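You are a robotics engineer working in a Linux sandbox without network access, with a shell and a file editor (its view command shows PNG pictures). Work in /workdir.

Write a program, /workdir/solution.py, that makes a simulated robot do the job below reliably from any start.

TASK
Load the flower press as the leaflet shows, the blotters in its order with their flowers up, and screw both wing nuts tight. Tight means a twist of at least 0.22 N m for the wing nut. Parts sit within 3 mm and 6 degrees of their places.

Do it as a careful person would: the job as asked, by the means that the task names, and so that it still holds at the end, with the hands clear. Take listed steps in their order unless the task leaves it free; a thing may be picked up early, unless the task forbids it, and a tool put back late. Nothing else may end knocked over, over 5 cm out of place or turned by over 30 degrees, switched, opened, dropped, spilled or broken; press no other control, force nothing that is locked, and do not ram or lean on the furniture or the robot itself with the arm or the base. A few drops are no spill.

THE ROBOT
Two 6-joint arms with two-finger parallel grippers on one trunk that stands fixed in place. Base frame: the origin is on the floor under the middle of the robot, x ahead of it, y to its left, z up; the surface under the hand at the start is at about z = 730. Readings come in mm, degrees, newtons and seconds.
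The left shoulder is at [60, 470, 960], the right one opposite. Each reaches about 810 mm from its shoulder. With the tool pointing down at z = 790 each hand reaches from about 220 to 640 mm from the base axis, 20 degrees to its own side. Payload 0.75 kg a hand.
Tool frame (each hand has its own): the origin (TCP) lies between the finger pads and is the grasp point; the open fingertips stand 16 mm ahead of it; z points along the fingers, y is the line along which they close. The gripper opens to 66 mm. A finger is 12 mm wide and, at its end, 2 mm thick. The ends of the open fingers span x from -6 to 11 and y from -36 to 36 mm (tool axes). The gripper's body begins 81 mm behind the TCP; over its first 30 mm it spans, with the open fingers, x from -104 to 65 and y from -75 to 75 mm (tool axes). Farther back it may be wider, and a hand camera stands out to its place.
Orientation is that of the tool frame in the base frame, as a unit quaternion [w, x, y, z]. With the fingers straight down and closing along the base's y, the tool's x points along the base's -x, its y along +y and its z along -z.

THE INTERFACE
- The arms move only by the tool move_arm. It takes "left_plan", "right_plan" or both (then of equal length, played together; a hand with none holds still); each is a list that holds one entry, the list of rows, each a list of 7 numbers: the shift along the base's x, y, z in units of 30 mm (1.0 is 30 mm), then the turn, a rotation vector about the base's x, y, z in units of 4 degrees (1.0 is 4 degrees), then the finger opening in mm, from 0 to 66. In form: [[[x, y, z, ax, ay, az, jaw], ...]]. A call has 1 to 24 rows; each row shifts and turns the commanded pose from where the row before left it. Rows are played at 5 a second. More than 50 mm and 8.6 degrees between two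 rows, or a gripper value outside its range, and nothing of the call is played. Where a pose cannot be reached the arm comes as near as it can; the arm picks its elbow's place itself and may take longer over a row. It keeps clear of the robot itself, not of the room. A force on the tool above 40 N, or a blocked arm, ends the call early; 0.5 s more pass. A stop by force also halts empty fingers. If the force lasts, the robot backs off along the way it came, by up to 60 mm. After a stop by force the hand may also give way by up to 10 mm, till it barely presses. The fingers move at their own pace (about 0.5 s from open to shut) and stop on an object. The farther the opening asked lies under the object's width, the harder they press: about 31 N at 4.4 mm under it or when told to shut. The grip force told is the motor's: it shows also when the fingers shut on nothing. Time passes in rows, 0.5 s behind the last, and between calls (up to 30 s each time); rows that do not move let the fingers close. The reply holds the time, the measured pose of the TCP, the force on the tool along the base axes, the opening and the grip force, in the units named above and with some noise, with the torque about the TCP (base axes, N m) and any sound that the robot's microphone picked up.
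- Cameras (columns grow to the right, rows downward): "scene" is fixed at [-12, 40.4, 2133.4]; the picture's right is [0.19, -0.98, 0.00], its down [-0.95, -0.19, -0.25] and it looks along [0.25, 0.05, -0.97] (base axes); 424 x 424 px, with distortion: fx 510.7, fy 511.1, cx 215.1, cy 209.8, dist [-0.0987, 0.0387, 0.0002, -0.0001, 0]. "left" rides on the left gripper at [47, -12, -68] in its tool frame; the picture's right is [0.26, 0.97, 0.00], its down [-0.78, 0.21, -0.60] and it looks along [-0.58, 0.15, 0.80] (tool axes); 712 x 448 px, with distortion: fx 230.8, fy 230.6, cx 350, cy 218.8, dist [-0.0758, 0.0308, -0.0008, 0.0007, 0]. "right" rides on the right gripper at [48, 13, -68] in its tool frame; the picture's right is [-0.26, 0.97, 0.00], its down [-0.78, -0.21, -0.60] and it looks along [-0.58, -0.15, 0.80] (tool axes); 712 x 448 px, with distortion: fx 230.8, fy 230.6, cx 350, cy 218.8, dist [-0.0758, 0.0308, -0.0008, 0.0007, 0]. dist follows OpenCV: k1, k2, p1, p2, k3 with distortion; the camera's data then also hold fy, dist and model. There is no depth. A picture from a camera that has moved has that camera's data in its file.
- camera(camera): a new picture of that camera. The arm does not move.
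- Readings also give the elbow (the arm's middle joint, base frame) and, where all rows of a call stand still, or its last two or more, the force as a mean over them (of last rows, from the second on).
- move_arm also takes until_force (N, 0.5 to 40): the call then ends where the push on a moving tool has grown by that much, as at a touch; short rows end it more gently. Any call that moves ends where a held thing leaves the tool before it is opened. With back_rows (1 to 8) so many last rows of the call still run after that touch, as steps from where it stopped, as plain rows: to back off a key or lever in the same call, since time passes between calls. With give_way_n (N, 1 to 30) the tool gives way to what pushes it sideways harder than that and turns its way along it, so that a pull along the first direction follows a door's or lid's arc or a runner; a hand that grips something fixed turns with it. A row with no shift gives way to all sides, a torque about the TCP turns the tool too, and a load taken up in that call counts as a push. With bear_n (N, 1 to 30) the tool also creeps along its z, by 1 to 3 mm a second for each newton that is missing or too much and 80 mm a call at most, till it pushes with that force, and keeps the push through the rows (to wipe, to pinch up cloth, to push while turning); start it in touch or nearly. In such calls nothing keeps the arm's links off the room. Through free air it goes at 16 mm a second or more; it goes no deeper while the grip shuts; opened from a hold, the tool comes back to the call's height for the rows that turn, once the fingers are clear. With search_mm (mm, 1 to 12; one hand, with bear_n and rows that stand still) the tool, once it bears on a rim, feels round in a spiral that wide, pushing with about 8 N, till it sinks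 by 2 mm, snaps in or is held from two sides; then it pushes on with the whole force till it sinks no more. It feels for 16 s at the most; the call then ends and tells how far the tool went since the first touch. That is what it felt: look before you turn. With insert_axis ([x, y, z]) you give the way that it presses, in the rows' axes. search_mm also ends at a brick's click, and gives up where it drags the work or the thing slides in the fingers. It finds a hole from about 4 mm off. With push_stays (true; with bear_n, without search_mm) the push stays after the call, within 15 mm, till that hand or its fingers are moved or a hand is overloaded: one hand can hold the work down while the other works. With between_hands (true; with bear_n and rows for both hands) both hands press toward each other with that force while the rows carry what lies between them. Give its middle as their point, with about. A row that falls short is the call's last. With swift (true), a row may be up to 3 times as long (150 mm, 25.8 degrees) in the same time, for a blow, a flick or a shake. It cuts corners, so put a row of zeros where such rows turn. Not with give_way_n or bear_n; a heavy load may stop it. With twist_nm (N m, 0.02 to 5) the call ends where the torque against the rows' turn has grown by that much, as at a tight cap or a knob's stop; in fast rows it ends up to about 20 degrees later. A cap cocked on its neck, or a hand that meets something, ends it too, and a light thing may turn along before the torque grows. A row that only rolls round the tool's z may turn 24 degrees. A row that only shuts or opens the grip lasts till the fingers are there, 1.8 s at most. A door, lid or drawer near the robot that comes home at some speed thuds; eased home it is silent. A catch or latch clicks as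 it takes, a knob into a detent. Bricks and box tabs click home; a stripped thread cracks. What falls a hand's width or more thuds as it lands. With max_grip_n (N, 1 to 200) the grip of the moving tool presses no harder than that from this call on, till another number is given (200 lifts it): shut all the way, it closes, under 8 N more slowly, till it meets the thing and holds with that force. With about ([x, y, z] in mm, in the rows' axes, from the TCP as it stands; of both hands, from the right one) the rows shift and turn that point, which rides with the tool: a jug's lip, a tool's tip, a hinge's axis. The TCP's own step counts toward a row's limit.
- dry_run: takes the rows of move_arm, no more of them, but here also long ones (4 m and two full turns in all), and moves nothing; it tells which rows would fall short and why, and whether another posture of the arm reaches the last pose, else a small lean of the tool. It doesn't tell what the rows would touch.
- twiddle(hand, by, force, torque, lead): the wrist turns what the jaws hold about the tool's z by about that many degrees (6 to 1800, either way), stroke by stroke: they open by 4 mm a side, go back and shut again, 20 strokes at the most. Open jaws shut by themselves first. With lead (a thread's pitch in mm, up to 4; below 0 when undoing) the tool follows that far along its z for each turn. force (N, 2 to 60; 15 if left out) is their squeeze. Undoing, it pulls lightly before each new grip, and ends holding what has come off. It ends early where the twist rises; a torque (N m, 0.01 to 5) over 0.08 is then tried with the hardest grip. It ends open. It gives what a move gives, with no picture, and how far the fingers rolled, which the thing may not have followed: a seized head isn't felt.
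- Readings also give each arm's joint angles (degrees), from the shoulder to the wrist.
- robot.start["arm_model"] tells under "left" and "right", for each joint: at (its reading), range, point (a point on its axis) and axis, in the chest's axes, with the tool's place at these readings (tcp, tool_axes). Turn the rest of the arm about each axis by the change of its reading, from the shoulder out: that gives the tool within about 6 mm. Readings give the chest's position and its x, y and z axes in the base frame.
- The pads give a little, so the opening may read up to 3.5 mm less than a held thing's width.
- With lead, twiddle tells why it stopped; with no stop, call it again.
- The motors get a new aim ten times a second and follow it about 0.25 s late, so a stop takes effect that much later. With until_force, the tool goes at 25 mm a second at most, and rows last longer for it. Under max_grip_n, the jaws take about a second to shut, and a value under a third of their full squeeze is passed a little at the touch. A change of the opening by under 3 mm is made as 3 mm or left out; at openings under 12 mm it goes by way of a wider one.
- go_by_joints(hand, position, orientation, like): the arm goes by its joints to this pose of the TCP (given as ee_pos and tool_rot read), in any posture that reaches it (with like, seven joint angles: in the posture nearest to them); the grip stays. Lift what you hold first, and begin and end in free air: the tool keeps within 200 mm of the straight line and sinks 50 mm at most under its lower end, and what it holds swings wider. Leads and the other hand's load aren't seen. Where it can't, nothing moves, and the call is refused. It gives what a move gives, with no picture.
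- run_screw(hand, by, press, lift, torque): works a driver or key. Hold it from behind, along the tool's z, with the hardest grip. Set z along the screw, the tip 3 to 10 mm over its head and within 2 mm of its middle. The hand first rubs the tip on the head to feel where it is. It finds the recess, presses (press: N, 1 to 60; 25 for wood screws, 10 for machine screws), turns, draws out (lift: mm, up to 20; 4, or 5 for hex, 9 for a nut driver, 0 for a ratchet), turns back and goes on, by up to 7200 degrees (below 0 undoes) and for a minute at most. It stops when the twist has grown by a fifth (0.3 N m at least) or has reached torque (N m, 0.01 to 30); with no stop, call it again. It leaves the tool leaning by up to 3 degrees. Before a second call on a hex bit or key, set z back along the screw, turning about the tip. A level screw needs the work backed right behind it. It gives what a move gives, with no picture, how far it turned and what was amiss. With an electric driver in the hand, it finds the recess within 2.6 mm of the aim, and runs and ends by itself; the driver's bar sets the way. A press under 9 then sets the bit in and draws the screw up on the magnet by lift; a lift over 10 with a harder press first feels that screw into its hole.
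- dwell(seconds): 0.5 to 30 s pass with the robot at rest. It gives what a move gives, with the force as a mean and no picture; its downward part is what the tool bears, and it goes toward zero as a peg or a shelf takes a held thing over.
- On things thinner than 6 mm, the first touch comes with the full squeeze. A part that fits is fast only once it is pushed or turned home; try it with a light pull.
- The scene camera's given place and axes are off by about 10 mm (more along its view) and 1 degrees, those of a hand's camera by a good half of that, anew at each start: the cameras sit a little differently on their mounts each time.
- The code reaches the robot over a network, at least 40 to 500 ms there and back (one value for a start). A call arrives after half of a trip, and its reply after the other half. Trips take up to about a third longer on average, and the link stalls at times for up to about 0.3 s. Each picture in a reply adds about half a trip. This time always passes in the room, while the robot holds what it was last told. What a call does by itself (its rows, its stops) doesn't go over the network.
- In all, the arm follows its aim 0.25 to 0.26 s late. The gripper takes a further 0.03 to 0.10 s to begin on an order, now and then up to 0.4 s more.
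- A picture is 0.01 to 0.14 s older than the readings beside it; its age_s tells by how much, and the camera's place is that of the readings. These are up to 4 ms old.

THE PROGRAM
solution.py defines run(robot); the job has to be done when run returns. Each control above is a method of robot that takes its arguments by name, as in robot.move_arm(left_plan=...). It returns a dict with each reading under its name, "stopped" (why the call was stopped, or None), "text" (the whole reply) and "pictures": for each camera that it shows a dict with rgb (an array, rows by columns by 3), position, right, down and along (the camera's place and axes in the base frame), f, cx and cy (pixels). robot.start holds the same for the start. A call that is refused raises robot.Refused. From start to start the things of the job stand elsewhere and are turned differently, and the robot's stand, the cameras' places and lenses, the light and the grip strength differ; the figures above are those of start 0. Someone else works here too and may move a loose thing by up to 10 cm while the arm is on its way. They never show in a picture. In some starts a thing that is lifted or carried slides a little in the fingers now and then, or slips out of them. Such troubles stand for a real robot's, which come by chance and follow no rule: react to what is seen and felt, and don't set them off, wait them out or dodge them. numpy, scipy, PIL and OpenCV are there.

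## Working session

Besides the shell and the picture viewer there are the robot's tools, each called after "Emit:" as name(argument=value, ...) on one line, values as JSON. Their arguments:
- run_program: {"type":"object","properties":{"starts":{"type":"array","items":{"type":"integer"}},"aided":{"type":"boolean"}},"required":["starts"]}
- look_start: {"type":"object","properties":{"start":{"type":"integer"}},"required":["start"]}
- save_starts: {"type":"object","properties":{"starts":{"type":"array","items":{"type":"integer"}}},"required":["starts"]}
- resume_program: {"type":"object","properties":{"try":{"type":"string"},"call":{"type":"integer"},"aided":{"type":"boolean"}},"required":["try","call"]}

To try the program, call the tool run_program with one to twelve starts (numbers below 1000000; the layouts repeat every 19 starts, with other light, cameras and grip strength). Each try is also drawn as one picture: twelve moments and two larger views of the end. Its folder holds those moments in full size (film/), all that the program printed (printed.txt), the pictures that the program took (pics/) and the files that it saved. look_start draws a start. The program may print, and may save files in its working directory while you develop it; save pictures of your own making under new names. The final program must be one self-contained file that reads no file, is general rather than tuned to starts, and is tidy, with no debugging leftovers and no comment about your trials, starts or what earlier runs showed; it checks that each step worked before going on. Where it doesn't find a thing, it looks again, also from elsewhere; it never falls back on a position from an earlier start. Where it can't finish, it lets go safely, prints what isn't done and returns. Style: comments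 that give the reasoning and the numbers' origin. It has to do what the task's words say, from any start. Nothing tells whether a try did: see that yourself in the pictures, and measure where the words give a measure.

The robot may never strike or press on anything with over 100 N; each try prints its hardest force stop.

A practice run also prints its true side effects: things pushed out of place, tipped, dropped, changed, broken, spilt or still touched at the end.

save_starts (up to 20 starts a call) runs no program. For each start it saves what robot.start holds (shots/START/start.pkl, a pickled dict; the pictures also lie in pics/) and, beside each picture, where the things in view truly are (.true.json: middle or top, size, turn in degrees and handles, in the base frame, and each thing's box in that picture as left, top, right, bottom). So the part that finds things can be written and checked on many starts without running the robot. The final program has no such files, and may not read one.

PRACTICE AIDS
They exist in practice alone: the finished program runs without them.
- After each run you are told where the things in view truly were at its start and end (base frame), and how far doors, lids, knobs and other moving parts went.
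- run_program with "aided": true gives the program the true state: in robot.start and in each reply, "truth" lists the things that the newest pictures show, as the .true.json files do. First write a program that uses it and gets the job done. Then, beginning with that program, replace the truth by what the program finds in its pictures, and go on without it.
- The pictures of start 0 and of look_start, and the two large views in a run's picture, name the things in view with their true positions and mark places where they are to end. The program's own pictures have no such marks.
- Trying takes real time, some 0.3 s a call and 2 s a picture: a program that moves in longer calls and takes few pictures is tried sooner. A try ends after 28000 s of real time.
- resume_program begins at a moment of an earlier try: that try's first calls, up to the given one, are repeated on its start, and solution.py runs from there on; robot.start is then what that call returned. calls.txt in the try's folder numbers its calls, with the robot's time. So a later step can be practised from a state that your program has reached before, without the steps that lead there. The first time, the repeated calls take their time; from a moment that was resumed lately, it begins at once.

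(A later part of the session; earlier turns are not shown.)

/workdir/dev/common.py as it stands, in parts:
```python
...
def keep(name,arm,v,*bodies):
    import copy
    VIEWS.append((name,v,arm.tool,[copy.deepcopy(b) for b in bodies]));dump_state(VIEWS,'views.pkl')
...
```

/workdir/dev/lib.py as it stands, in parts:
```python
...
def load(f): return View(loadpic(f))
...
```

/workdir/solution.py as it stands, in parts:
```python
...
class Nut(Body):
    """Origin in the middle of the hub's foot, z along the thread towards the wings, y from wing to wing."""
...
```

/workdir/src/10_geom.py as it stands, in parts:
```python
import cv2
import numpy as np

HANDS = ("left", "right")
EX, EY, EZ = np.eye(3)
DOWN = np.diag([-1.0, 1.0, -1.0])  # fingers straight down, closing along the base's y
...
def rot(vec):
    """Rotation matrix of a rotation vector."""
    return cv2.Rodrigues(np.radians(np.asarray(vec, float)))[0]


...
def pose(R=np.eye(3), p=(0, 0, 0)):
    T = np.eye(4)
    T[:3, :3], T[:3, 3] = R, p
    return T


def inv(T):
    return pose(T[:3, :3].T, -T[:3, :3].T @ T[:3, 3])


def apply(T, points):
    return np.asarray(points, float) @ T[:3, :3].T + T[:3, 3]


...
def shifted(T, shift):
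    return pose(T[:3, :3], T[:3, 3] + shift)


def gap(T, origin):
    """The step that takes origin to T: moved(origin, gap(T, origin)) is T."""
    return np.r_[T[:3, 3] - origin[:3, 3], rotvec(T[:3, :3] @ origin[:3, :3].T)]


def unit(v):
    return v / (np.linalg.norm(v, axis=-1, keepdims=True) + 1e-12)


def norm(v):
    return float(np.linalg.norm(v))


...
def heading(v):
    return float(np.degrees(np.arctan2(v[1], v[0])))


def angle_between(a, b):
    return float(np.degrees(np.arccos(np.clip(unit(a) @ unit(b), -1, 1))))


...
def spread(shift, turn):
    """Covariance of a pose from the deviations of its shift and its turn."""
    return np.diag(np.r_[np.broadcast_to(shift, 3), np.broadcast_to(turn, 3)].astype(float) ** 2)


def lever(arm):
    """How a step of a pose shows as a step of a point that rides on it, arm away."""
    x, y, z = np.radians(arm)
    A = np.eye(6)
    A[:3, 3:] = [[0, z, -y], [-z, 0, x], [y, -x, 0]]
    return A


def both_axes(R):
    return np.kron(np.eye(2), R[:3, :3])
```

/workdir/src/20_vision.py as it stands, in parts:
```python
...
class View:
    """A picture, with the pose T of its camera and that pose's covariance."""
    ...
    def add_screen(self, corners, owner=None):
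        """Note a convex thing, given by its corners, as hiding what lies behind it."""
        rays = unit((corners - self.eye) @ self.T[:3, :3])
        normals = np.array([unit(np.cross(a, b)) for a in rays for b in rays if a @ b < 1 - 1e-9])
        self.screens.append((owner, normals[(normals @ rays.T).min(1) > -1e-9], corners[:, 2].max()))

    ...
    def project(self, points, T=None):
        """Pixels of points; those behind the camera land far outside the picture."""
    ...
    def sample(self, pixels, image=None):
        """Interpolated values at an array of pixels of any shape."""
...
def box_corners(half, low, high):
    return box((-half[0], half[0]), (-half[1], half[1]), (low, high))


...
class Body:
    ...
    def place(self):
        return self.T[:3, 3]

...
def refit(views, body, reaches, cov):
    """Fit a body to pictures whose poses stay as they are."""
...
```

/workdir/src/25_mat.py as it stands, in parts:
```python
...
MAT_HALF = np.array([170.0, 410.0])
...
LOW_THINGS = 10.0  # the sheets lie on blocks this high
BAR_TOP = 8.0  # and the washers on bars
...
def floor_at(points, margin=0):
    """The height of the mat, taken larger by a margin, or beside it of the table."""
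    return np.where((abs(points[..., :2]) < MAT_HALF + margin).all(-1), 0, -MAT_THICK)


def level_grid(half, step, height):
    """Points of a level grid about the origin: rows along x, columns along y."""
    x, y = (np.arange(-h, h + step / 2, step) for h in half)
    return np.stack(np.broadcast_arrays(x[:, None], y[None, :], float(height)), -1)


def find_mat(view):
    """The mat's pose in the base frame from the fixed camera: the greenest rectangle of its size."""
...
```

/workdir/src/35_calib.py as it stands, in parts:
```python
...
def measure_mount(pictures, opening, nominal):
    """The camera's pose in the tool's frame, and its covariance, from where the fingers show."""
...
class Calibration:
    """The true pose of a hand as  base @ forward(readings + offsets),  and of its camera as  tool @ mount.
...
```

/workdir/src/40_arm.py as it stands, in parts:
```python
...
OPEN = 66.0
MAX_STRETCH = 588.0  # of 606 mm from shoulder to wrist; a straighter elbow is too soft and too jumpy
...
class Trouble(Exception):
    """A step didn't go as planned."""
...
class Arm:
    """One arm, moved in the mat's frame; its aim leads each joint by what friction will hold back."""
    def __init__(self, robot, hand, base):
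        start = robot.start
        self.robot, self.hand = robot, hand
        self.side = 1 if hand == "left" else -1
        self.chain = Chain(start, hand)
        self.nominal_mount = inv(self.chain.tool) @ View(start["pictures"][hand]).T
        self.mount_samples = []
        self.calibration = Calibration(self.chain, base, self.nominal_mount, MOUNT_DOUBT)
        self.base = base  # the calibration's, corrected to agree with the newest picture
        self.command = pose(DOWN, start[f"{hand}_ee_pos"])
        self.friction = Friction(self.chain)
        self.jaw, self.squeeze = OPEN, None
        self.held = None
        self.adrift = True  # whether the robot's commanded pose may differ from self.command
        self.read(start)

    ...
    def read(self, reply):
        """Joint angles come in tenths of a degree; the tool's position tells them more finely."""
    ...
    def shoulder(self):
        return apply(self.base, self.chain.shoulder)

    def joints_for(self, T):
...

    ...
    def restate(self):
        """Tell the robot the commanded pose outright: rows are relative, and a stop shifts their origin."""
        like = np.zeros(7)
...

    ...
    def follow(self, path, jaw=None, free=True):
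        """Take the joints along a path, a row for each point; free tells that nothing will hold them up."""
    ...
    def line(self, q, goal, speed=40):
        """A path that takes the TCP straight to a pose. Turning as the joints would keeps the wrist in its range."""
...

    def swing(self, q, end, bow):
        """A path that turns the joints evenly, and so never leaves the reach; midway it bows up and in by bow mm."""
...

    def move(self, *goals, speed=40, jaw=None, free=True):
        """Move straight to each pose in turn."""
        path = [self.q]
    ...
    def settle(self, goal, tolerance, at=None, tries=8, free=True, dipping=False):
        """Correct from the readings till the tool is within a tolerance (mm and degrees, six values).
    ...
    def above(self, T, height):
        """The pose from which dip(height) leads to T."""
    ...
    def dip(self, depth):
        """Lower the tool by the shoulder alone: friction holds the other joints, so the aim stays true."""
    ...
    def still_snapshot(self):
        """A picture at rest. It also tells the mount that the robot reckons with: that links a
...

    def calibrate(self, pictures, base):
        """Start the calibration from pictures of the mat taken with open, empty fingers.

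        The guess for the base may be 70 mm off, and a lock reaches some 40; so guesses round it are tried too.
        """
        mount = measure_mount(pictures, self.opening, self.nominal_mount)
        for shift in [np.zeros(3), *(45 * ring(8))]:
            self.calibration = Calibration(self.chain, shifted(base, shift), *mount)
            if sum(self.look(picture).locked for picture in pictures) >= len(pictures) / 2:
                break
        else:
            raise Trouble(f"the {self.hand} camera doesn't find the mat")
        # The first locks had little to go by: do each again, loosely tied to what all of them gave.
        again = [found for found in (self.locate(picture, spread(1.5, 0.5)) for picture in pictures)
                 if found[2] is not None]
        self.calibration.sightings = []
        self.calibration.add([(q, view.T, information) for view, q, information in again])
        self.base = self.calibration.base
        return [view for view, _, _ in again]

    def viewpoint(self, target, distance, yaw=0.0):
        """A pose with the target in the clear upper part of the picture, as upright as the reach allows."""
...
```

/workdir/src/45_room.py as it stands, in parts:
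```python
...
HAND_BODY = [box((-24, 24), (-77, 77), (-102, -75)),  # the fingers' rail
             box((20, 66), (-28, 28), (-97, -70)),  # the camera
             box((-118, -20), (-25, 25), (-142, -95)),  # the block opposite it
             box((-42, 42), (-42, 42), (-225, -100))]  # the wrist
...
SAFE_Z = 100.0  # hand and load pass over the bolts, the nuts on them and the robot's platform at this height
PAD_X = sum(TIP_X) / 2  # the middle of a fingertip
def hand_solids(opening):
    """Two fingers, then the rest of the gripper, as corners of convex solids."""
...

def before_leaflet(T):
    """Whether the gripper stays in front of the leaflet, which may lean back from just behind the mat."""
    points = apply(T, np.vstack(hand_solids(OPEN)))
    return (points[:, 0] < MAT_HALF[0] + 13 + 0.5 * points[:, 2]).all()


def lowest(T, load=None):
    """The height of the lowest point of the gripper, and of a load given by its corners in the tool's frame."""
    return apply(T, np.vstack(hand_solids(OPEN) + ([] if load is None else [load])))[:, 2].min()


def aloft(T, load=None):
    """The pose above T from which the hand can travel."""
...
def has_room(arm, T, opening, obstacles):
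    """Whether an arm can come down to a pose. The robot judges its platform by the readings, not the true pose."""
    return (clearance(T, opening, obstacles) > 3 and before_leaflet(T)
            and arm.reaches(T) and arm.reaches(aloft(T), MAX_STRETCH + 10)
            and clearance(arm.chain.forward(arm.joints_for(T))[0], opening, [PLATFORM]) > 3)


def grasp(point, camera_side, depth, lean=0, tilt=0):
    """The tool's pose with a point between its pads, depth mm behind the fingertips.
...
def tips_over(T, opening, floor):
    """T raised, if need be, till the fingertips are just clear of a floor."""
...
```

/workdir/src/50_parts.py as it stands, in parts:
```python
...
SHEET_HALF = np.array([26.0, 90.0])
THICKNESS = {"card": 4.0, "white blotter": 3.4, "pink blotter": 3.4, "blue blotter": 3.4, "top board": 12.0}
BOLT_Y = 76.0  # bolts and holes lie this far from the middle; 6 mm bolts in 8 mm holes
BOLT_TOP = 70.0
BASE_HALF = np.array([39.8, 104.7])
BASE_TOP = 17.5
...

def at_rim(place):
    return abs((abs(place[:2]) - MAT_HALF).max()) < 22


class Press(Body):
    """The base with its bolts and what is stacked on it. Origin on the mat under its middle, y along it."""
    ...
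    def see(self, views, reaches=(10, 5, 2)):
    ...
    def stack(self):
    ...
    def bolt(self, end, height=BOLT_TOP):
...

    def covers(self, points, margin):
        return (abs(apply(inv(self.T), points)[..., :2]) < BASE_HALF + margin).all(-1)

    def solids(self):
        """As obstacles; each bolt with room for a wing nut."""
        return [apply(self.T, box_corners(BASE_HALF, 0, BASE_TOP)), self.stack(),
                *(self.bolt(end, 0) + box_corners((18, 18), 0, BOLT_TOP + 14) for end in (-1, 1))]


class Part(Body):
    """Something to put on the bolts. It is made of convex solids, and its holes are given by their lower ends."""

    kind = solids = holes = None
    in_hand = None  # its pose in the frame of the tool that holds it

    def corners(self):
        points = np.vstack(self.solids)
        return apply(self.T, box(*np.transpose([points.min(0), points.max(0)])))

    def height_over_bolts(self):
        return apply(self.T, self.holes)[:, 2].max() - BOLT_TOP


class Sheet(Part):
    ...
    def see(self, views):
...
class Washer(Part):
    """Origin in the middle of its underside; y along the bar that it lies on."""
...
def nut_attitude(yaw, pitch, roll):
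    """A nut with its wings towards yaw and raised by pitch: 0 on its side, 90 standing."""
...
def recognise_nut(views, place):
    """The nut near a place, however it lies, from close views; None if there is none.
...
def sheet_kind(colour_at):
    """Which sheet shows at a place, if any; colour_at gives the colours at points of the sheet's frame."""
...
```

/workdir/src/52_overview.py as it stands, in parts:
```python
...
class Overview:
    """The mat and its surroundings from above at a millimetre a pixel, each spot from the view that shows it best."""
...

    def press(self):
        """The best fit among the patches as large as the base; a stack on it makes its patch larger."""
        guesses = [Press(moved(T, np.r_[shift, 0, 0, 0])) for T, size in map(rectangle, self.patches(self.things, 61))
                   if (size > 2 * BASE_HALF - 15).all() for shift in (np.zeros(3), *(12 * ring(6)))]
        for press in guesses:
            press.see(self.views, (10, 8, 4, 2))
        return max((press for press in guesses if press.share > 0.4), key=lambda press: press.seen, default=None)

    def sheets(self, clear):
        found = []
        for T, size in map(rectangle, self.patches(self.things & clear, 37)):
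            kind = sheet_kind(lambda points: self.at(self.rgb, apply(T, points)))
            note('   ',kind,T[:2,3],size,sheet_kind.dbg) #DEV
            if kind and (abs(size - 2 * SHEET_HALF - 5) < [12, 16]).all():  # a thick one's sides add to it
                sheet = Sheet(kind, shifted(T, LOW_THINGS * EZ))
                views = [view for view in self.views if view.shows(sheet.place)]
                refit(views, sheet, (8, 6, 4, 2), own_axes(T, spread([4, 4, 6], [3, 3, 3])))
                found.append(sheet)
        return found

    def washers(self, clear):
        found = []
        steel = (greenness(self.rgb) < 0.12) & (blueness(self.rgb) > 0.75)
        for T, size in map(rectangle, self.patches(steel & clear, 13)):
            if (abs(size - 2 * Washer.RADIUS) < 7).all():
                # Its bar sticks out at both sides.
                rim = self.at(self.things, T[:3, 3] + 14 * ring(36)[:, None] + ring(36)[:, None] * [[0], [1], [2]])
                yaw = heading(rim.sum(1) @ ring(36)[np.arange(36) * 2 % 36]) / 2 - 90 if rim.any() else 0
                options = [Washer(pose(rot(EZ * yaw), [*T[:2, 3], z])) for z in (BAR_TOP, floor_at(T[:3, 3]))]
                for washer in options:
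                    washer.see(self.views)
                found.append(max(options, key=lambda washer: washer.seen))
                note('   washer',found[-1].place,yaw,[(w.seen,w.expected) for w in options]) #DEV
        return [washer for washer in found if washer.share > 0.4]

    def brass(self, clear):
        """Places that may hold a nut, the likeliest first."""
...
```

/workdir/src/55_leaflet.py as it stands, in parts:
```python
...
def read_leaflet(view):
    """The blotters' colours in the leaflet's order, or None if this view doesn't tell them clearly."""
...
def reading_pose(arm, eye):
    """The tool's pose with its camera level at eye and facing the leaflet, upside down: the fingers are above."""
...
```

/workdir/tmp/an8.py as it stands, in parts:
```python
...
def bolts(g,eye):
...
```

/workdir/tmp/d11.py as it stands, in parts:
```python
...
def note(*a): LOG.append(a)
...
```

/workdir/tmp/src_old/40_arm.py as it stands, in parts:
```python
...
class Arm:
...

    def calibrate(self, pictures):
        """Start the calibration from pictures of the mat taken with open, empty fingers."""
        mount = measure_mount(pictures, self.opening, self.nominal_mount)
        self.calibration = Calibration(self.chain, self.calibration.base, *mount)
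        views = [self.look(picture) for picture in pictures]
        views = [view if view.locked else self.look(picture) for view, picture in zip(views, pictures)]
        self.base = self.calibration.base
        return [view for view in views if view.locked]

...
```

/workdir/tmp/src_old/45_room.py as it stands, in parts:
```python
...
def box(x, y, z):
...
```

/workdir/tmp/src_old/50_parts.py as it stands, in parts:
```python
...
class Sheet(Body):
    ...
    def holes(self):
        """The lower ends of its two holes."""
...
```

```bash
cd /workdir && python3 - <<'EOF'
p='src/45_room.py';s=open(p).read()
s=s.replace("def before_leaflet(T):","def before_leaflet(T, opening):").replace('''    points = apply(T, np.vstack(hand_solids(OPEN)))
    return (points[:, 0] <''','''    points = apply(T, np.vstack(hand_solids(opening)))
    return (points[:, 0] <''').replace("and before_leaflet(T)\n","and before_leaflet(T, opening)\n")
s=s.replace('''    """The height of the lowest point of the gripper, and of a load given by its corners in the tool's frame."""
    return apply(T, np.vstack(hand_solids(OPEN) + ([] if load is None else [load])))[:, 2].min()
''','''    """The height of the lowest point of the gripper and of a part that it holds."""
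    return apply(T, np.vstack(hand_solids(OPEN) + ([apply(load.in_hand, load.extent())] if load else [])))[:, 2].min()
''')
open(p,'w').write(s)
p='src/50_parts.py';s=open(p).read()
s=s.replace('''    def corners(self):
        points = np.vstack(self.solids)
        return apply(self.T, box(*np.transpose([points.min(0), points.max(0)])))
''','''    def extent(self):
        points = np.vstack(self.solids)
        return box(*np.transpose([points.min(0), points.max(0)]))

    def corners(self):
        return apply(self.T, self.extent())
''')
s=s.replace('''    def covers(self, points, margin):
        return (abs(apply(inv(self.T), points)[..., :2]) < BASE_HALF + margin).all(-1)

    def solids(self):
        """As obstacles; each bolt with room for a wing nut."""
        return [apply(self.T, box_corners(BASE_HALF, 0, BASE_TOP)), self.stack(),
                *(self.bolt(end, 0) + box_corners((18, 18), 0, BOLT_TOP + 14) for end in (-1, 1))]
''','''    def bolts(self):
        """As obstacles, each with room for a wing nut."""
        return [apply(self.T, box_corners((18, 18), 0, BOLT_TOP + 14) + end * BOLT_Y * EY) for end in ENDS]

    def solids(self):
        return [apply(self.T, box_corners(BASE_HALF, 0, BASE_TOP)), self.stack(), *self.bolts()]
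''')
s=s.replace('''BOLT_Y = 76.0''','''ENDS = (1, -1)  # of the press: left and right
BOLT_Y = 76.0''')
s=s.replace('''def at_rim(place):''','''def covers(T, half, points):
    """Which points lie over a rectangle with this pose."""
    return (abs(apply(inv(T), points)[..., :2]) < half).all(-1)


def at_rim(place):''')
s=s.replace('''    in_hand = None  # its pose in the frame of the tool that holds it
''','''    in_hand = None  # its pose in the frame of the tool that holds it
    threaded = False  # whether it has gone over the bolts
''')
open(p,'w').write(s)
EOF
cat > src/60_bench.py <<'EOF'
# ---------------------------------------------------------------- getting about, looking round, taking hold

ATTEMPTS = 4


class Bench:
    """The two arms, and what is known of the things before them."""

    def __init__(self, robot):
        self.robot = robot
        mat = find_mat(View(robot.start["pictures"]["scene"]))
        if mat is None:
            raise Trouble("the mat isn't in sight")
        self.arms = [Arm(robot, hand, inv(mat)) for hand in HANDS]
        self.press = self.overview = None
        self.loose = []  # the sheets and washers that still lie about
        self.nut_places = []

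    # ---- getting about

    def travel(self, arm, goal, jaw=None):
        """Go up, over everything on the mat, and straight down to a pose in free air."""
        start, end = aloft(arm.tool, arm.held), aloft(goal, arm.held)
        path = arm.line(arm.q, start) if start[2, 3] > arm.tool[2, 3] + 3 else [arm.q]
        if arm.adrift:
            arm.follow(path)
            arm.restate()
            path = [arm.q]
        for bow in range(0, 121, 30):
            over = arm.swing(path[-1], arm.joints_for(end), bow)
            if all(lowest(T, arm.held) > SAFE_Z - 12 and before_leaflet(T, OPEN) for T in map(arm.tool_at, over[::2])):
                break
        down = arm.line(over[-1], goal) if end[2, 3] > goal[2, 3] else []
        arm.follow(path[1:] + over + down, jaw)

    def park(self, arm):
        """Up and out to its own end of the mat, clear of the other arm."""
        goal = pose(rot(EZ * -90 * arm.side) @ DOWN, [-40, arm.side * 420, 210])
        if norm(goal[:3, 3] - arm.tool[:3, 3]) > 40:
            self.travel(arm, goal)

    def work_with(self, arm):
        for other in self.arms:
            if other is not arm:
                self.park(other)

    # ---- looking round

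    def survey_poses(self, arm, attempt):
        """Viewpoints over this arm's half of the mat; each attempt has its own, as glare and shade may hide a thing."""
        aside = min(attempt, 1) * 35 * rot(EZ * 120 * attempt) @ EY
        spots = ((-110, 200, 330, 0), (80, 200, 300, 0), (0, 280, 260, -90), (-110, 50, 270, -90))
        poses = [arm.viewpoint(aside + [x, y * arm.side, 0], distance, yaw * arm.side) for x, y, distance, yaw in spots]
        return [T for T in poses if T is not None]

    def survey(self, attempt):
        """Look over the whole mat. The first time, the same pictures calibrate the arms."""
        views = []
        for arm in sorted(self.arms, key=lambda arm: arm.side * arm.tool[1, 3]):  # the one nearer the middle first
            self.work_with(arm)
            pictures = []
            for T in self.survey_poses(arm, attempt):
                self.travel(arm, T, OPEN)
                pictures.append(arm.still_snapshot())
            if arm.calibrated:
                views += [arm.look(picture) for picture in pictures]
                continue
            views += arm.calibrate(pictures + [self.robot.start["pictures"][arm.hand]])
            for other in self.arms:
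                if not other.calibrated:
                    other.base = arm.base
        self.take_stock(views)

    def take_stock(self, views):
        press = Overview(views).press(self.press)
        if press is None:
            raise Trouble("the press isn't in sight")
        press.top = self.press.top if self.press else BASE_TOP
        self.press = press
        for view in views:
            view.add_screen(press.stack(), press)
        overview = self.overview = Overview(views)
        clear = ~covers(press.T, BASE_HALF + 3, overview.points)
        sheets = overview.sheets(clear)
        for sheet in sheets:
            clear &= ~covers(sheet.T, SHEET_HALF + 4, overview.points)
        self.loose = sheets + overview.washers(clear)
        self.nut_places = overview.brass(clear)
        note("stock", press.place[:2], [(p.kind[:2], *p.place.round().astype(int).tolist()) for p in self.loose], np.round(self.nut_places).tolist()) #DEV
        keep("survey", views, press, *self.loose) #DEV

    def look(self, arm):
        view = arm.look()
        if self.press.top > BASE_TOP:
            view.add_screen(self.press.stack())
        return view

    def see_press(self, view):
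        self.press.see([view])
        note("  press", self.press.place[:2], "%.1f" % heading(self.press.T[:3, 0]), self.press.seen, self.press.expected, view.locked) #DEV
        if self.press.seen < 15 or self.press.share < 0.5:
            raise Trouble("the press isn't where it was")

    def see_part(self, arm, part):
        view = self.look(arm)
        part.see([view])
        note("  part", part.place, part.T[2, :2], part.seen, part.expected, view.locked) #DEV
        keep("part", [view], part) #DEV
        if part.share < 0.5:
            raise Trouble(f"the {part.kind} isn't where it was")

    def see_held(self, arm):
        """Measure how the held part sits. Between the pads it can slide and pivot, at times a good way."""
        view = self.look(arm)
        part, tool, fits = arm.held, arm.tool, []
        to_part = lever(part.place - tool[:3, 3]) @ both_axes(tool)
        for scale, reaches in ((1, (4, 3, 2)), (2, (14, 8, 4, 2)), (4, (30, 20, 14, 8, 4, 2))):
            part.T = tool @ part.in_hand
            refit([view], part, reaches, scale ** 2 * to_part @ spread([3, 0.6, 2], [1, 3, 0.7]) @ to_part.T)
            fits.append((part.share - 0.03 * scale, part.T))
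            if part.share > 0.85:
                break
        share, part.T = max(fits, key=lambda found: found[0])
        note("  held", gap(inv(tool) @ part.T, part.in_hand), "%.2f" % share, len(fits), part.expected, view.locked) #DEV
        keep("held", [view], part) #DEV
        if share < 0.35:
            raise Trouble(f"the {part.kind} isn't in the fingers as it was")
        part.in_hand = inv(tool) @ part.T
        return view

    def obstacles(self, but=None):
        return self.press.solids() + [part.corners() for part in self.loose if part is not but]

    # ---- taking hold and letting go

    def pick(self, arm, part, grip):
        """Take a part, looking at it again and again on the way down, and lift it."""
        self.work_with(arm)
        self.travel(arm, aloft(grip.on(part)), grip.opening)
        arm.restate()
        for height in (22, 0):
            self.see_part(arm, part)
            goal = shifted(grip.on(part), height * EZ)
            arm.move(goal, speed=25 if height else 12, free=height > 0)
            arm.settle(goal, (1.5, 1.2, 2.5 if height else 1.0, 1.2, 1.2, 1.5), free=height > 0)
        self.see_part(arm, part)
        note("  at grip", gap(inv(part.T) @ arm.tool, inv(part.T) @ grip.on(part))) #DEV
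        arm.grip(0, grip.squeeze)
        note("  opening", arm.opening) #DEV
        if not grip.width - 4 < arm.opening < grip.width + 3:
            arm.grip(grip.opening)
            raise Trouble(f"the fingers missed the {part.kind}")
        # The fingers have drawn it into their middle.
        arm.held, part.origin, part.grip = part, part.T, grip
        part.in_hand = inv(arm.tool) @ part.T
        part.in_hand[1, 3] -= (inv(arm.tool) @ grip.on(part))[1, 3]
        arm.move(shifted(arm.tool, 12 * EZ), aloft(arm.tool, part), speed=25, free=False)
        self.see_held(arm)

    def release(self, arm):
        """Open, back off along the fingers and rise."""
        arm.grip(arm.held.grip.opening)
        arm.held.in_hand = arm.held = None
        back = shifted(arm.tool, 6 * EZ - 20 * arm.tool[:3, 2])
        arm.move(back, speed=12, free=False)
        arm.move(aloft(arm.tool))

    def set_down(self, arm, place):
        """Put the held part down in a pose, pressing it on lightly so that it doesn't fall."""
        part = arm.held
        self.travel(arm, shifted(place @ inv(part.in_hand), 15 * EZ))
        self.see_held(arm)
        goal = tips_over(place @ inv(part.in_hand), arm.opening, floor_at(place[:3, 3]))
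        arm.settle(arm.above(goal, 4), (2, 2, 1.5, 2, 2, 4))
        arm.dip(arm.tool[2, 3] - goal[2, 3] + 1.5)
        keep("down", [self.look(arm)], part) #DEV
        self.release(arm)

    def thread(self, arm, seat, tolerance, push_on):
        """Bring the held part's holes over the bolts; seat(height) is its pose there.

        There is a millimetre of play, and moves land half a millimetre off. So the hand hovers,
        corrects, and dips; if the part then sits on the bolts' ends, it rises and tries again, a little
        to either side along the fingers' width, which the camera tells least well.
        """
        part = arm.held
        for nudge in (0, 0, 0.8, -0.8, 0, 1.6, -1.6, 0):
            for _ in range(2):
                goal = seat(BOLT_TOP - 0.7) @ inv(part.in_hand)
                goal = shifted(goal, nudge * unit(goal[:3, 0] * [1, 1, 0]))
                before = arm.q
                miss = arm.settle(arm.above(goal, 5), tolerance, seat(BOLT_TOP)[:3, 3], 12, dipping=True)
                if arm.q is before or _:
                    break
                self.see_held(arm)
            part.T = arm.tool @ part.in_hand
            note("  hover %.1f" % miss, (apply(part.T, part.holes) - apply(seat(BOLT_TOP), part.holes)).ravel()) #DEV
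            for _ in range(2):
                arm.dip(part.height_over_bolts() + 3)
                self.see_held(arm)
                note("  down", (apply(part.T, part.holes) - apply(seat(BOLT_TOP), part.holes)).ravel()) #DEV
                if part.height_over_bolts() < 1:
                    break
            if part.height_over_bolts() < -1:
                push_on()
                self.see_held(arm)
                note("  pushed", (apply(part.T, part.holes) - apply(seat(BOLT_TOP), part.holes)).ravel()) #DEV
                if part.height_over_bolts() < -4:
                    part.threaded = True
                    return
            arm.dip(min(part.height_over_bolts(), 0) - 5)
            self.see_held(arm)
        raise Trouble(f"the {part.kind} doesn't go over the bolts")

    def free_hands(self):
        """Put back what a hand still holds, unless it is on the bolts already, and rise."""
        for arm in self.arms:
            if arm.held:
                arm.grip(arm.jaw)
                if arm.opening > 3 and not arm.held.threaded:
                    try:
                        self.set_down(arm, arm.held.origin)
                    except Trouble as trouble:
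                        print(f"Putting a part back: {trouble}.")
            if arm.held:
                self.release(arm)
            elif arm.jaw < 10:
                arm.grip(50)
            self.travel(arm, aloft(arm.tool))

    def persist(self, step, *details):
        """Try a step till it works; after a mishap, free the hands and look at everything afresh."""
        for attempt in range(ATTEMPTS):
            try:
                if attempt or self.press is None:
                    self.free_hands()
                    self.survey(attempt)
                return step(self, *details)
            except Trouble as trouble:
                note("TROUBLE", trouble) #DEV
                if attempt == ATTEMPTS - 1:
                    raise


class Grip:
    """A way to take a part: the tool's pose in its frame, how wide to open, what to expect, and how hard to press."""

    def __init__(self, T, opening, width, squeeze=31):
        self.T, self.opening, self.width, self.squeeze = T, opening, width, squeeze

    def on(self, part):
        return tips_over(part.T @ self.T, self.opening, floor_at(part.place, 5))


EOF
cat > src/70_stack.py <<'EOF'
# ---------------------------------------------------------------- stacking the sheets and the washers

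def read_order(bench):
    """The blotters' order, from the leaflet."""
    left, right = bench.arms
    for arm, eye in ((left, (-20, 110, 280)), (right, (-20, -60, 280)), (left, (20, 20, 250)), (right, (20, -150, 250))):
        T = reading_pose(arm, np.array(eye, float))
        if arm.reaches(T):
            bench.work_with(arm)
            bench.travel(arm, T)
            view = arm.look()
            order = read_leaflet(view)
            note("leaflet", arm.hand, order, view.dbg[:3]) #DEV
            if order:
                return order
    raise Trouble("the leaflet can't be read")


def sheet_seat(press, sheet):
    """The sheet's pose on the bolts at any height, lying the way round that it does."""
    flip = 0 if sheet.T[:3, 1] @ press.T[:3, 1] > 0 else 180
    return lambda height: press.T @ pose(rot(EZ * flip), height * EZ)


def plan_sheet(bench, sheet):
    """The arm and the grip that reach both the sheet and the press.

    The grip is across the sheet near one end, from where the camera sees both holes. For a far press it lies
    nearer the end and the hand leans back; close to the robot's platform the hand tilts away from that.
    """
    seat, obstacles, options = sheet_seat(bench.press, sheet), bench.obstacles(but=sheet), []
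    squeeze = 31 if sheet.kind == "top board" else 15  # card mustn't buckle
    for arm in bench.arms:
        end = np.sign(sheet.T[:3, 1] @ (arm.shoulder - bench.press.place))
        for offset, lean, tilt in product((55, 66, 78), range(0, 43, 3), (0, 3, -3, 6, -6, 9, -9)):
            depth = min(sheet.thick / 2 + 3.5, 7) + 0.2 * abs(tilt)
            T = grasp(np.array([0, end * offset, sheet.thick / 2]), end * EY, depth, lean, tilt)
            cost = lean + 0.3 * offset + 4 * abs(tilt) + 0.05 * norm(sheet.place - arm.shoulder)
            options.append((cost, arm, Grip(T, OPEN, 2 * SHEET_HALF[0], squeeze)))
    for _, arm, grip in sorted(options, key=lambda option: option[0]):
        T = grip.on(sheet)
        if (has_room(arm, T, OPEN, obstacles) and arm.reaches(T, MAX_STRETCH - 5)
                and has_room(arm, seat(bench.press.top) @ grip.T, OPEN, bench.press.bolts())
                and arm.reaches(seat(BOLT_TOP) @ grip.T, MAX_STRETCH - 5)):
            return arm, grip
    raise Trouble(f"the {sheet.kind} is out of reach")


def carry_to_bolts(bench, arm, seat):
    """Stop short of the press to see where it is, since the load will hide it, and go on to just over the bolts."""
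    part = arm.held
    aside = -(85 if isinstance(part, Sheet) else 45) * bench.press.T[:3, 0]
    bench.travel(arm, aloft(shifted(seat(BOLT_TOP) @ inv(part.in_hand), aside), part))
    bench.see_press(bench.see_held(arm))
    arm.move(*(seat(BOLT_TOP + height) @ inv(part.in_hand) for height in (20, 7)), speed=25)
    bench.see_held(arm)


def slide_on(bench, arm, seat, tolerance):
    """Thread the held sheet or washer on, take it down to the stack and let go."""
    part, press = arm.held, bench.press
    carry_to_bolts(bench, arm, seat)
    bench.thread(arm, seat, tolerance, lambda: arm.move(seat(BOLT_TOP - 9) @ inv(part.in_hand), speed=6, free=False))
    # The fingertips stand out below the part; they pass beside the stack, but would land on the base.
    floor = BASE_TOP if isinstance(part, Sheet) else press.top
    arm.move(tips_over(seat(press.top + 1) @ inv(part.in_hand), arm.opening, floor + 0.7), speed=8, free=False)
    bench.see_held(arm)
    note("  bottom", part.place[2] - press.top) #DEV
    bench.release(arm)


def take_loose(bench, kind, plan):
    """Pick up the handiest loose part of a kind."""
    trouble = Trouble(f"no {kind} is in sight")
    for part in sorted((part for part in bench.loose if part.kind == kind), key=lambda part: part.place[0]):
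        try:
            arm, grip = plan(part)
        except Trouble as why:
            trouble = why
            continue
        note("take", kind, arm.hand, part.place, grip.T[:3, 3], grip.T[:3, 2]) #DEV
        bench.pick(arm, part, grip)
        bench.loose.remove(part)
        return arm, part
    raise trouble


def load_sheet(bench, kind, level):
    """Put a sheet of this kind on the stack, as its layer number level."""
    press = bench.press
    if len(bench.layers) == level:
        arm, sheet = take_loose(bench, kind, lambda part: plan_sheet(bench, part))
        try:
            slide_on(bench, arm, sheet_seat(press, sheet), (0.6, 0.6, 2, 0.7, 1, 0.4))
        finally:
            if sheet.threaded:
                bench.layers.append(sheet)
                press.top += sheet.thick
        view = bench.look(arm)
        top = sheet_seat(press, sheet)(press.top)
        note("  on top", sheet_kind(lambda points: view.sample(view.project(apply(top, points)))), sheet_kind.dbg) #DEV
        keep("top", [view], press) #DEV


def plan_washer(bench, washer, end):
    """The arm, the grip across the washer's bar, and the washer's turn on the bolt."""
    press, obstacles, options = bench.press, bench.obstacles(but=washer), []
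    turns = (0, 180) if washer.place[2] > BAR_TOP / 2 else range(0, 360, 30)
    for arm, turn, lean, tilt in product(bench.arms, turns, range(0, 41, 4), (0, 4, -4, 8, -8)):
        T = grasp(Washer.THICK / 2 * EZ, rot(EZ * turn) @ EY, 4, lean, tilt)
        inward = arm.shoulder - washer.place
        cost = lean + 3 * abs(tilt) + 0.2 * norm(inward) + 0.1 * angle_between(washer.T[:3, :3] @ T[:3, 0], inward)
        options.append((cost + 0.2 * norm(arm.shoulder - press.bolt(end)), arm, Grip(T, 36, 2 * Washer.RADIUS)))
    for _, arm, grip in sorted(options, key=lambda option: option[0]):
        turn = heading(arm.shoulder - press.bolt(end)) - heading(grip.T[:3, 0])  # the camera towards the shoulder
        T = pose(rot(EZ * turn), press.bolt(end)) @ grip.T
        if (has_room(arm, grip.on(washer), grip.opening, obstacles)
                and has_room(arm, T, grip.opening, [press.stack()]) and arm.reaches(T, MAX_STRETCH - 5)):
            washer.turn = turn
            return arm, grip
    raise Trouble("the washer is out of reach")


def load_washer(bench, end):
    press = bench.press
    if end not in bench.washers:
        bench.loose.sort(key=lambda part: norm(part.place - press.bolt(end)))
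        arm, washer = take_loose(bench, "washer", lambda part: plan_washer(bench, part, end))
        try:
            slide_on(bench, arm, lambda height: pose(rot(EZ * washer.turn), press.bolt(end, height)), (0.45, 0.45, 3, 2, 2, 3))
        finally:
            if washer.threaded:
                bench.washers[end] = washer
        view = arm.look()
        washer.T = pose(np.eye(3), press.bolt(end, press.top))
        washer.see([view])
        note("  washer", washer.place - press.bolt(end, press.top), washer.seen, washer.expected) #DEV
        keep("washer", [view], washer) #DEV


EOF
python3 - <<'EOF'
p='/workdir/src/10_geom.py';s=open(p).read()
s=s.replace("import cv2\n","from itertools import product\n\nimport cv2\n",1);open(p,'w').write(s)
p='/workdir/src/40_arm.py';s=open(p).read()
s=s.replace("def calibrate(self, pictures, base):","def calibrate(self, pictures):")
s=s.replace('''        mount = measure_mount(pictures, self.opening, self.nominal_mount)
''','''        base, mount = self.base, measure_mount(pictures, self.opening, self.nominal_mount)
''')
s=s.replace('''        else:
            raise Trouble(f"the {self.hand} camera doesn't find the mat")
''','''        else:
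            self.base, self.calibration = base, Calibration(self.chain, base, *mount)
            raise Trouble(f"the {self.hand} camera doesn't find the mat")
''')
s=s.replace("        self.base = self.calibration.base\n        return","        self.base, self.calibrated = self.calibration.base, True\n        return")
s=s.replace("        self.base = base  # the calibration's","        self.calibrated = False\n        self.base = base  # the calibration's")
open(p,'w').write(s)
p='/workdir/src/52_overview.py';s=open(p).read()
s=s.replace('''    def press(self):
        """The best fit among the patches as large as the base; a stack on it makes its patch larger."""
''','''    def press(self, known):
        """The best fit at its known place or at a patch as large as the base; a stack makes its patch larger."""
''').replace('''        for press in guesses:
''','''        guesses += [Press(known.T)] if known else []
        for press in guesses:
''')
s=s.replace("            note('   ',kind,T[:2,3],size,sheet_kind.dbg) #DEV\n","")
s=s.replace("                note('   washer',found[-1].place,yaw,[(w.seen,w.expected) for w in options]) #DEV\n","")
open(p,'w').write(s)
p='/workdir/src/60_bench.py';s=open(p).read()
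s=s.replace("        self.nut_places = []\n","        self.nut_places = []\n        self.layers, self.washers, self.nuts = [], {}, {}  # what is on the bolts, the last two by the press's end\n")
open(p,'w').write(s)
EOF
```

```text
(no output)
```

```bash
cd /workdir && ls runs/016_start1 runs/016_start1/film | head -40; python3 - <<'EOF'
import cv2,glob,numpy as np
f=sorted(glob.glob('/workdir/runs/017_start1/pics/*left.png'));print(len(f),f[-12:])
g=sorted(glob.glob('/workdir/runs/016_start1/film/*.png'))
a=cv2.imread(g[-1]);print(a.shape)
cv2.imwrite('/workdir/tmp/v.png',a)
EOF
```

```text
runs/016_start1:
calls.txt
film
film.png
log.pkl
out.txt
pics
printed.txt
s09_w1.pkl
s10_w2.pkl
solution.py
views.pkl

runs/016_start1/film:
00_435s.png
01_435s.png
02_458s.png
03_458s.png
04_483s.png
05_483s.png
06_508s.png
07_508s.png
08_536s.png
09_536s.png
10_543s.png
11_543s.png
11 ['/workdir/runs/017_start1/pics/433_left.png', '/workdir/runs/017_start1/pics/437_left.png', '/workdir/runs/017_start1/pics/441_left.png', '/workdir/runs/017_start1/pics/443_left.png', '/workdir/runs/017_start1/pics/445_left.png', '/workdir/runs/017_start1/pics/447_left.png', '/workdir/runs/017_start1/pics/451_left.png', '/workdir/runs/017_start1/pics/453_left.png', '/workdir/runs/017_start1/pics/455_left.png', '/workdir/runs/017_start1/pics/457_left.png', '/workdir/runs/017_start1/pics/459_left.png']
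(400, 640, 3)
```

View /workdir/tmp/v.png

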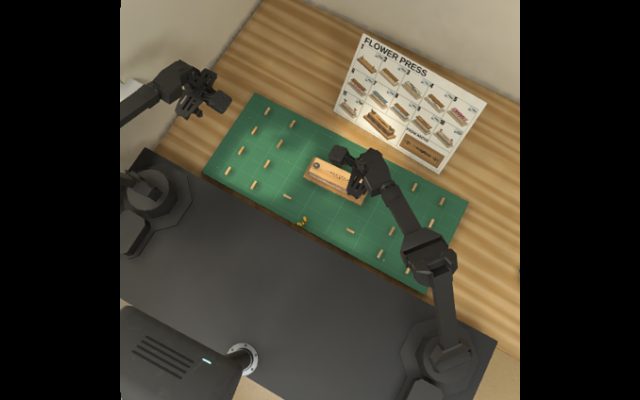

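```bash
cd /workdir && python3 - <<'EOF'
p='src/70_stack.py';s=open(p).read()
s=s.replace('''def take_loose(bench, kind, plan):
    """Pick up the handiest loose part of a kind."""
    trouble = Trouble(f"no {kind} is in sight")
    for part in sorted((part for part in bench.loose if part.kind == kind), key=lambda part: part.place[0]):
''','''def take_loose(bench, kind, goal, plan):
    """Pick up the loose part of a kind that is nearest its goal and within reach."""
    trouble = Trouble(f"no {kind} is in sight")
    for part in sorted((part for part in bench.loose if part.kind == kind), key=lambda part: norm(part.place - goal)):
''')
s=s.replace("take_loose(bench, kind, lambda","take_loose(bench, kind, press.place, lambda")
s=s.replace('''        bench.loose.sort(key=lambda part: norm(part.place - press.bolt(end)))
''','').replace('take_loose(bench, "washer", lambda','take_loose(bench, "washer", press.bolt(end), lambda')
open(p,'w').write(s)
p='src/60_bench.py';s=open(p).read()
old=s[s.index("        for nudge in (0, 0, 0.8"):s.index("            part.T = arm.tool @ part.in_hand\n            note(\"  hover")]
new='''
        def hover(nudge):
            goal = seat(BOLT_TOP - 0.7) @ inv(part.in_hand)
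            goal = shifted(goal, nudge * unit(goal[:3, 0] * [1, 1, 0]))
            return arm.settle(arm.above(goal, 5), tolerance, seat(BOLT_TOP)[:3, 3], 12, dipping=True)

        for nudge in (0, 0, 0.8, -0.8, 0, 1.6, -1.6, 0):
            hover(nudge)
            self.see_held(arm)
            miss = hover(nudge)
'''
s=s.replace(old,new)
s=s.replace('''        arm.held.in_hand = arm.held = None
''','''        part, arm.held = arm.held, None
        part.in_hand = None
''')
open(p,'w').write(s)
EOF
cat > src/75_nuts.py <<'EOF'
# ---------------------------------------------------------------- bringing a wing nut to its bolt
# A nut lies on its side, and has to be turned with the hand upright. So it is first stood up on a bare spot:
# a hand that leans one way as it takes it and the other way as it puts it down turns it by a right angle.

WING_EDGES = [(np.array([0, side * 11.0, 12.0]), rot(EX * -31 * side) @ EY) for side in (-1, 1)]
# Where a nut can be taken: a point and the line across it, its width there, and a price for a poor hold.
NUT_HOLDS = [*((point, across, 9.5, 0) for point, across in WING_EDGES),
             (np.array([0, 0, 15.0]), EY, 35.2, 15),  # from wing tip to wing tip
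             (np.array([0, 0, 5.0]), EX, 14.0, 10)]  # across the hub


def nut_grips(nut):
    """Ways to take a nut as it lies, each with its price."""
    for (point, across, width, price), side, lean in product(NUT_HOLDS, (-1, 1), range(-45, 46, 5)):
        closing = side * nut.T[:3, :3] @ across
        slope = np.degrees(np.arcsin(np.clip(closing[2], -1, 1)))
        if abs(slope) < 33:  # the pads lie flat on it if the hand tilts with it; less tilt leaves more room
            for tilt in {round(slope), round(slope / 2), 0}:
                T = grasp(apply(nut.T, point), np.cross(EZ, closing), 4.5, lean, -tilt)
                yield price + abs(slope - tilt) + 0.1 * abs(lean), Grip(inv(nut.T) @ T, width + 10, width)


def upright_grip(bench, arm, nut):
    """The grip on a standing nut's wing tips with the tool's axis along the thread, or None."""
    grips = [Grip(grasp(side * PAD_X * EX + 14 * EZ, side * EX, 7), 50, 35.2) for side in (-1, 1)]
    grips = [grip for grip in grips if has_room(arm, grip.on(nut), grip.opening, bench.obstacles())]
    return min(grips, key=lambda grip: abs(arm.joints_for(grip.on(nut))[5]), default=None)


def bare_spots(bench):
    """Spots on the mat with room for a nut and the fingers round it."""
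    spots = level_grid(MAT_HALF - 30, 35, 0).reshape(-1, 3)
    spots = spots[bench.overview.at(bench.overview.elbow_room, spots) > 28]
    return spots[~covers(bench.press.T, BASE_HALF + 35, spots)]


def set_downs(bench, arm, nut, in_hand, attitudes, goal):
    """Poses in which an arm can put the held nut down, the handiest first; attitudes are (price, rotation)."""
    options = []
    for price, R in attitudes:
        rest = pose(R, -(np.vstack(nut.solids) @ R[2]).min() * EZ)
        tool = rest @ inv(in_hand)
        if apply(tool, np.vstack(HAND_BODY))[:, 2].min() < LOW_THINGS + 5:
            continue
        for spot in bare_spots(bench):
            # The wrist is most at ease with the fingers pointing away from the shoulder.
            ease = heading(spot - arm.shoulder) - heading(tool[:3, 2])
            options += [(price + 0.2 * abs(turn) + 0.1 * norm(spot - goal), pose(rot(EZ * (ease + turn)), spot) @ rest)
                        for turn in range(-90, 91, 30)]
    for _, T in sorted(options, key=lambda option: option[0]):
        tool = T @ inv(in_hand)
        if has_room(arm, tool, 20, bench.obstacles()) and arm.joints_for(tool)[4] > 25:
            yield T


def standing_place(bench, arm, nut, in_hand, end):
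    """Where an arm can stand the held nut for the bolt's arm to take it upright, or None.

    It may be let go leaning by up to 20 degrees, which keeps the hand higher: it only topples beyond 40.
    """
    fingers = in_hand[2, :3]  # the tool's z in the nut's frame
    attitudes = [(lean, rot(unit(np.cross(EZ, fingers)) * lean)) for lean in (0, 7, 14, 20)]
    for T in set_downs(bench, arm, nut, in_hand, attitudes, bench.press.bolt(end, 0)):
        standing = Nut(pose(rot(EZ * heading(T[:3, 0])), T[:3, 3] * [1, 1, 0]))
        if upright_grip(bench, screwing_arm(bench, end), standing):
            return T
    return None


def lying_place(bench, arm, nut, in_hand, end):
    """Where an arm can lay the held nut down clear of everything, its wings towards the robot, or None."""
    level = nut_attitude(0, 0, np.clip(np.degrees(np.arcsin(np.clip(-nut.origin[2, 1] * np.sign(-nut.origin[2, 0]), -1, 1))), -16, 16))
    return None


def find_nut(bench, place):
    """Look at a place from close by, from two sides. Returns the nut there, or None."""
    arm = min(bench.arms, key=lambda arm: norm(place - arm.shoulder))
    bench.work_with(arm)
    views = []
    for distance, yaw in ((165, 0), (150, -70 * arm.side)):
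        T = arm.viewpoint(place, distance, yaw)
        if T is not None and arm.reaches(aloft(T), MAX_STRETCH + 10):
            bench.travel(arm, aloft(T), OPEN)
            views.append(bench.look(arm))
    nut = recognise_nut(views, place) if views else None
    note("  nut?", place.round(), nut and (nut.place, nut.T[2, :3], "%.2f" % nut.share)) #DEV
    if nut: keep("nut", views, nut) #DEV
    return nut
EOF
```

```text
(no output)
```

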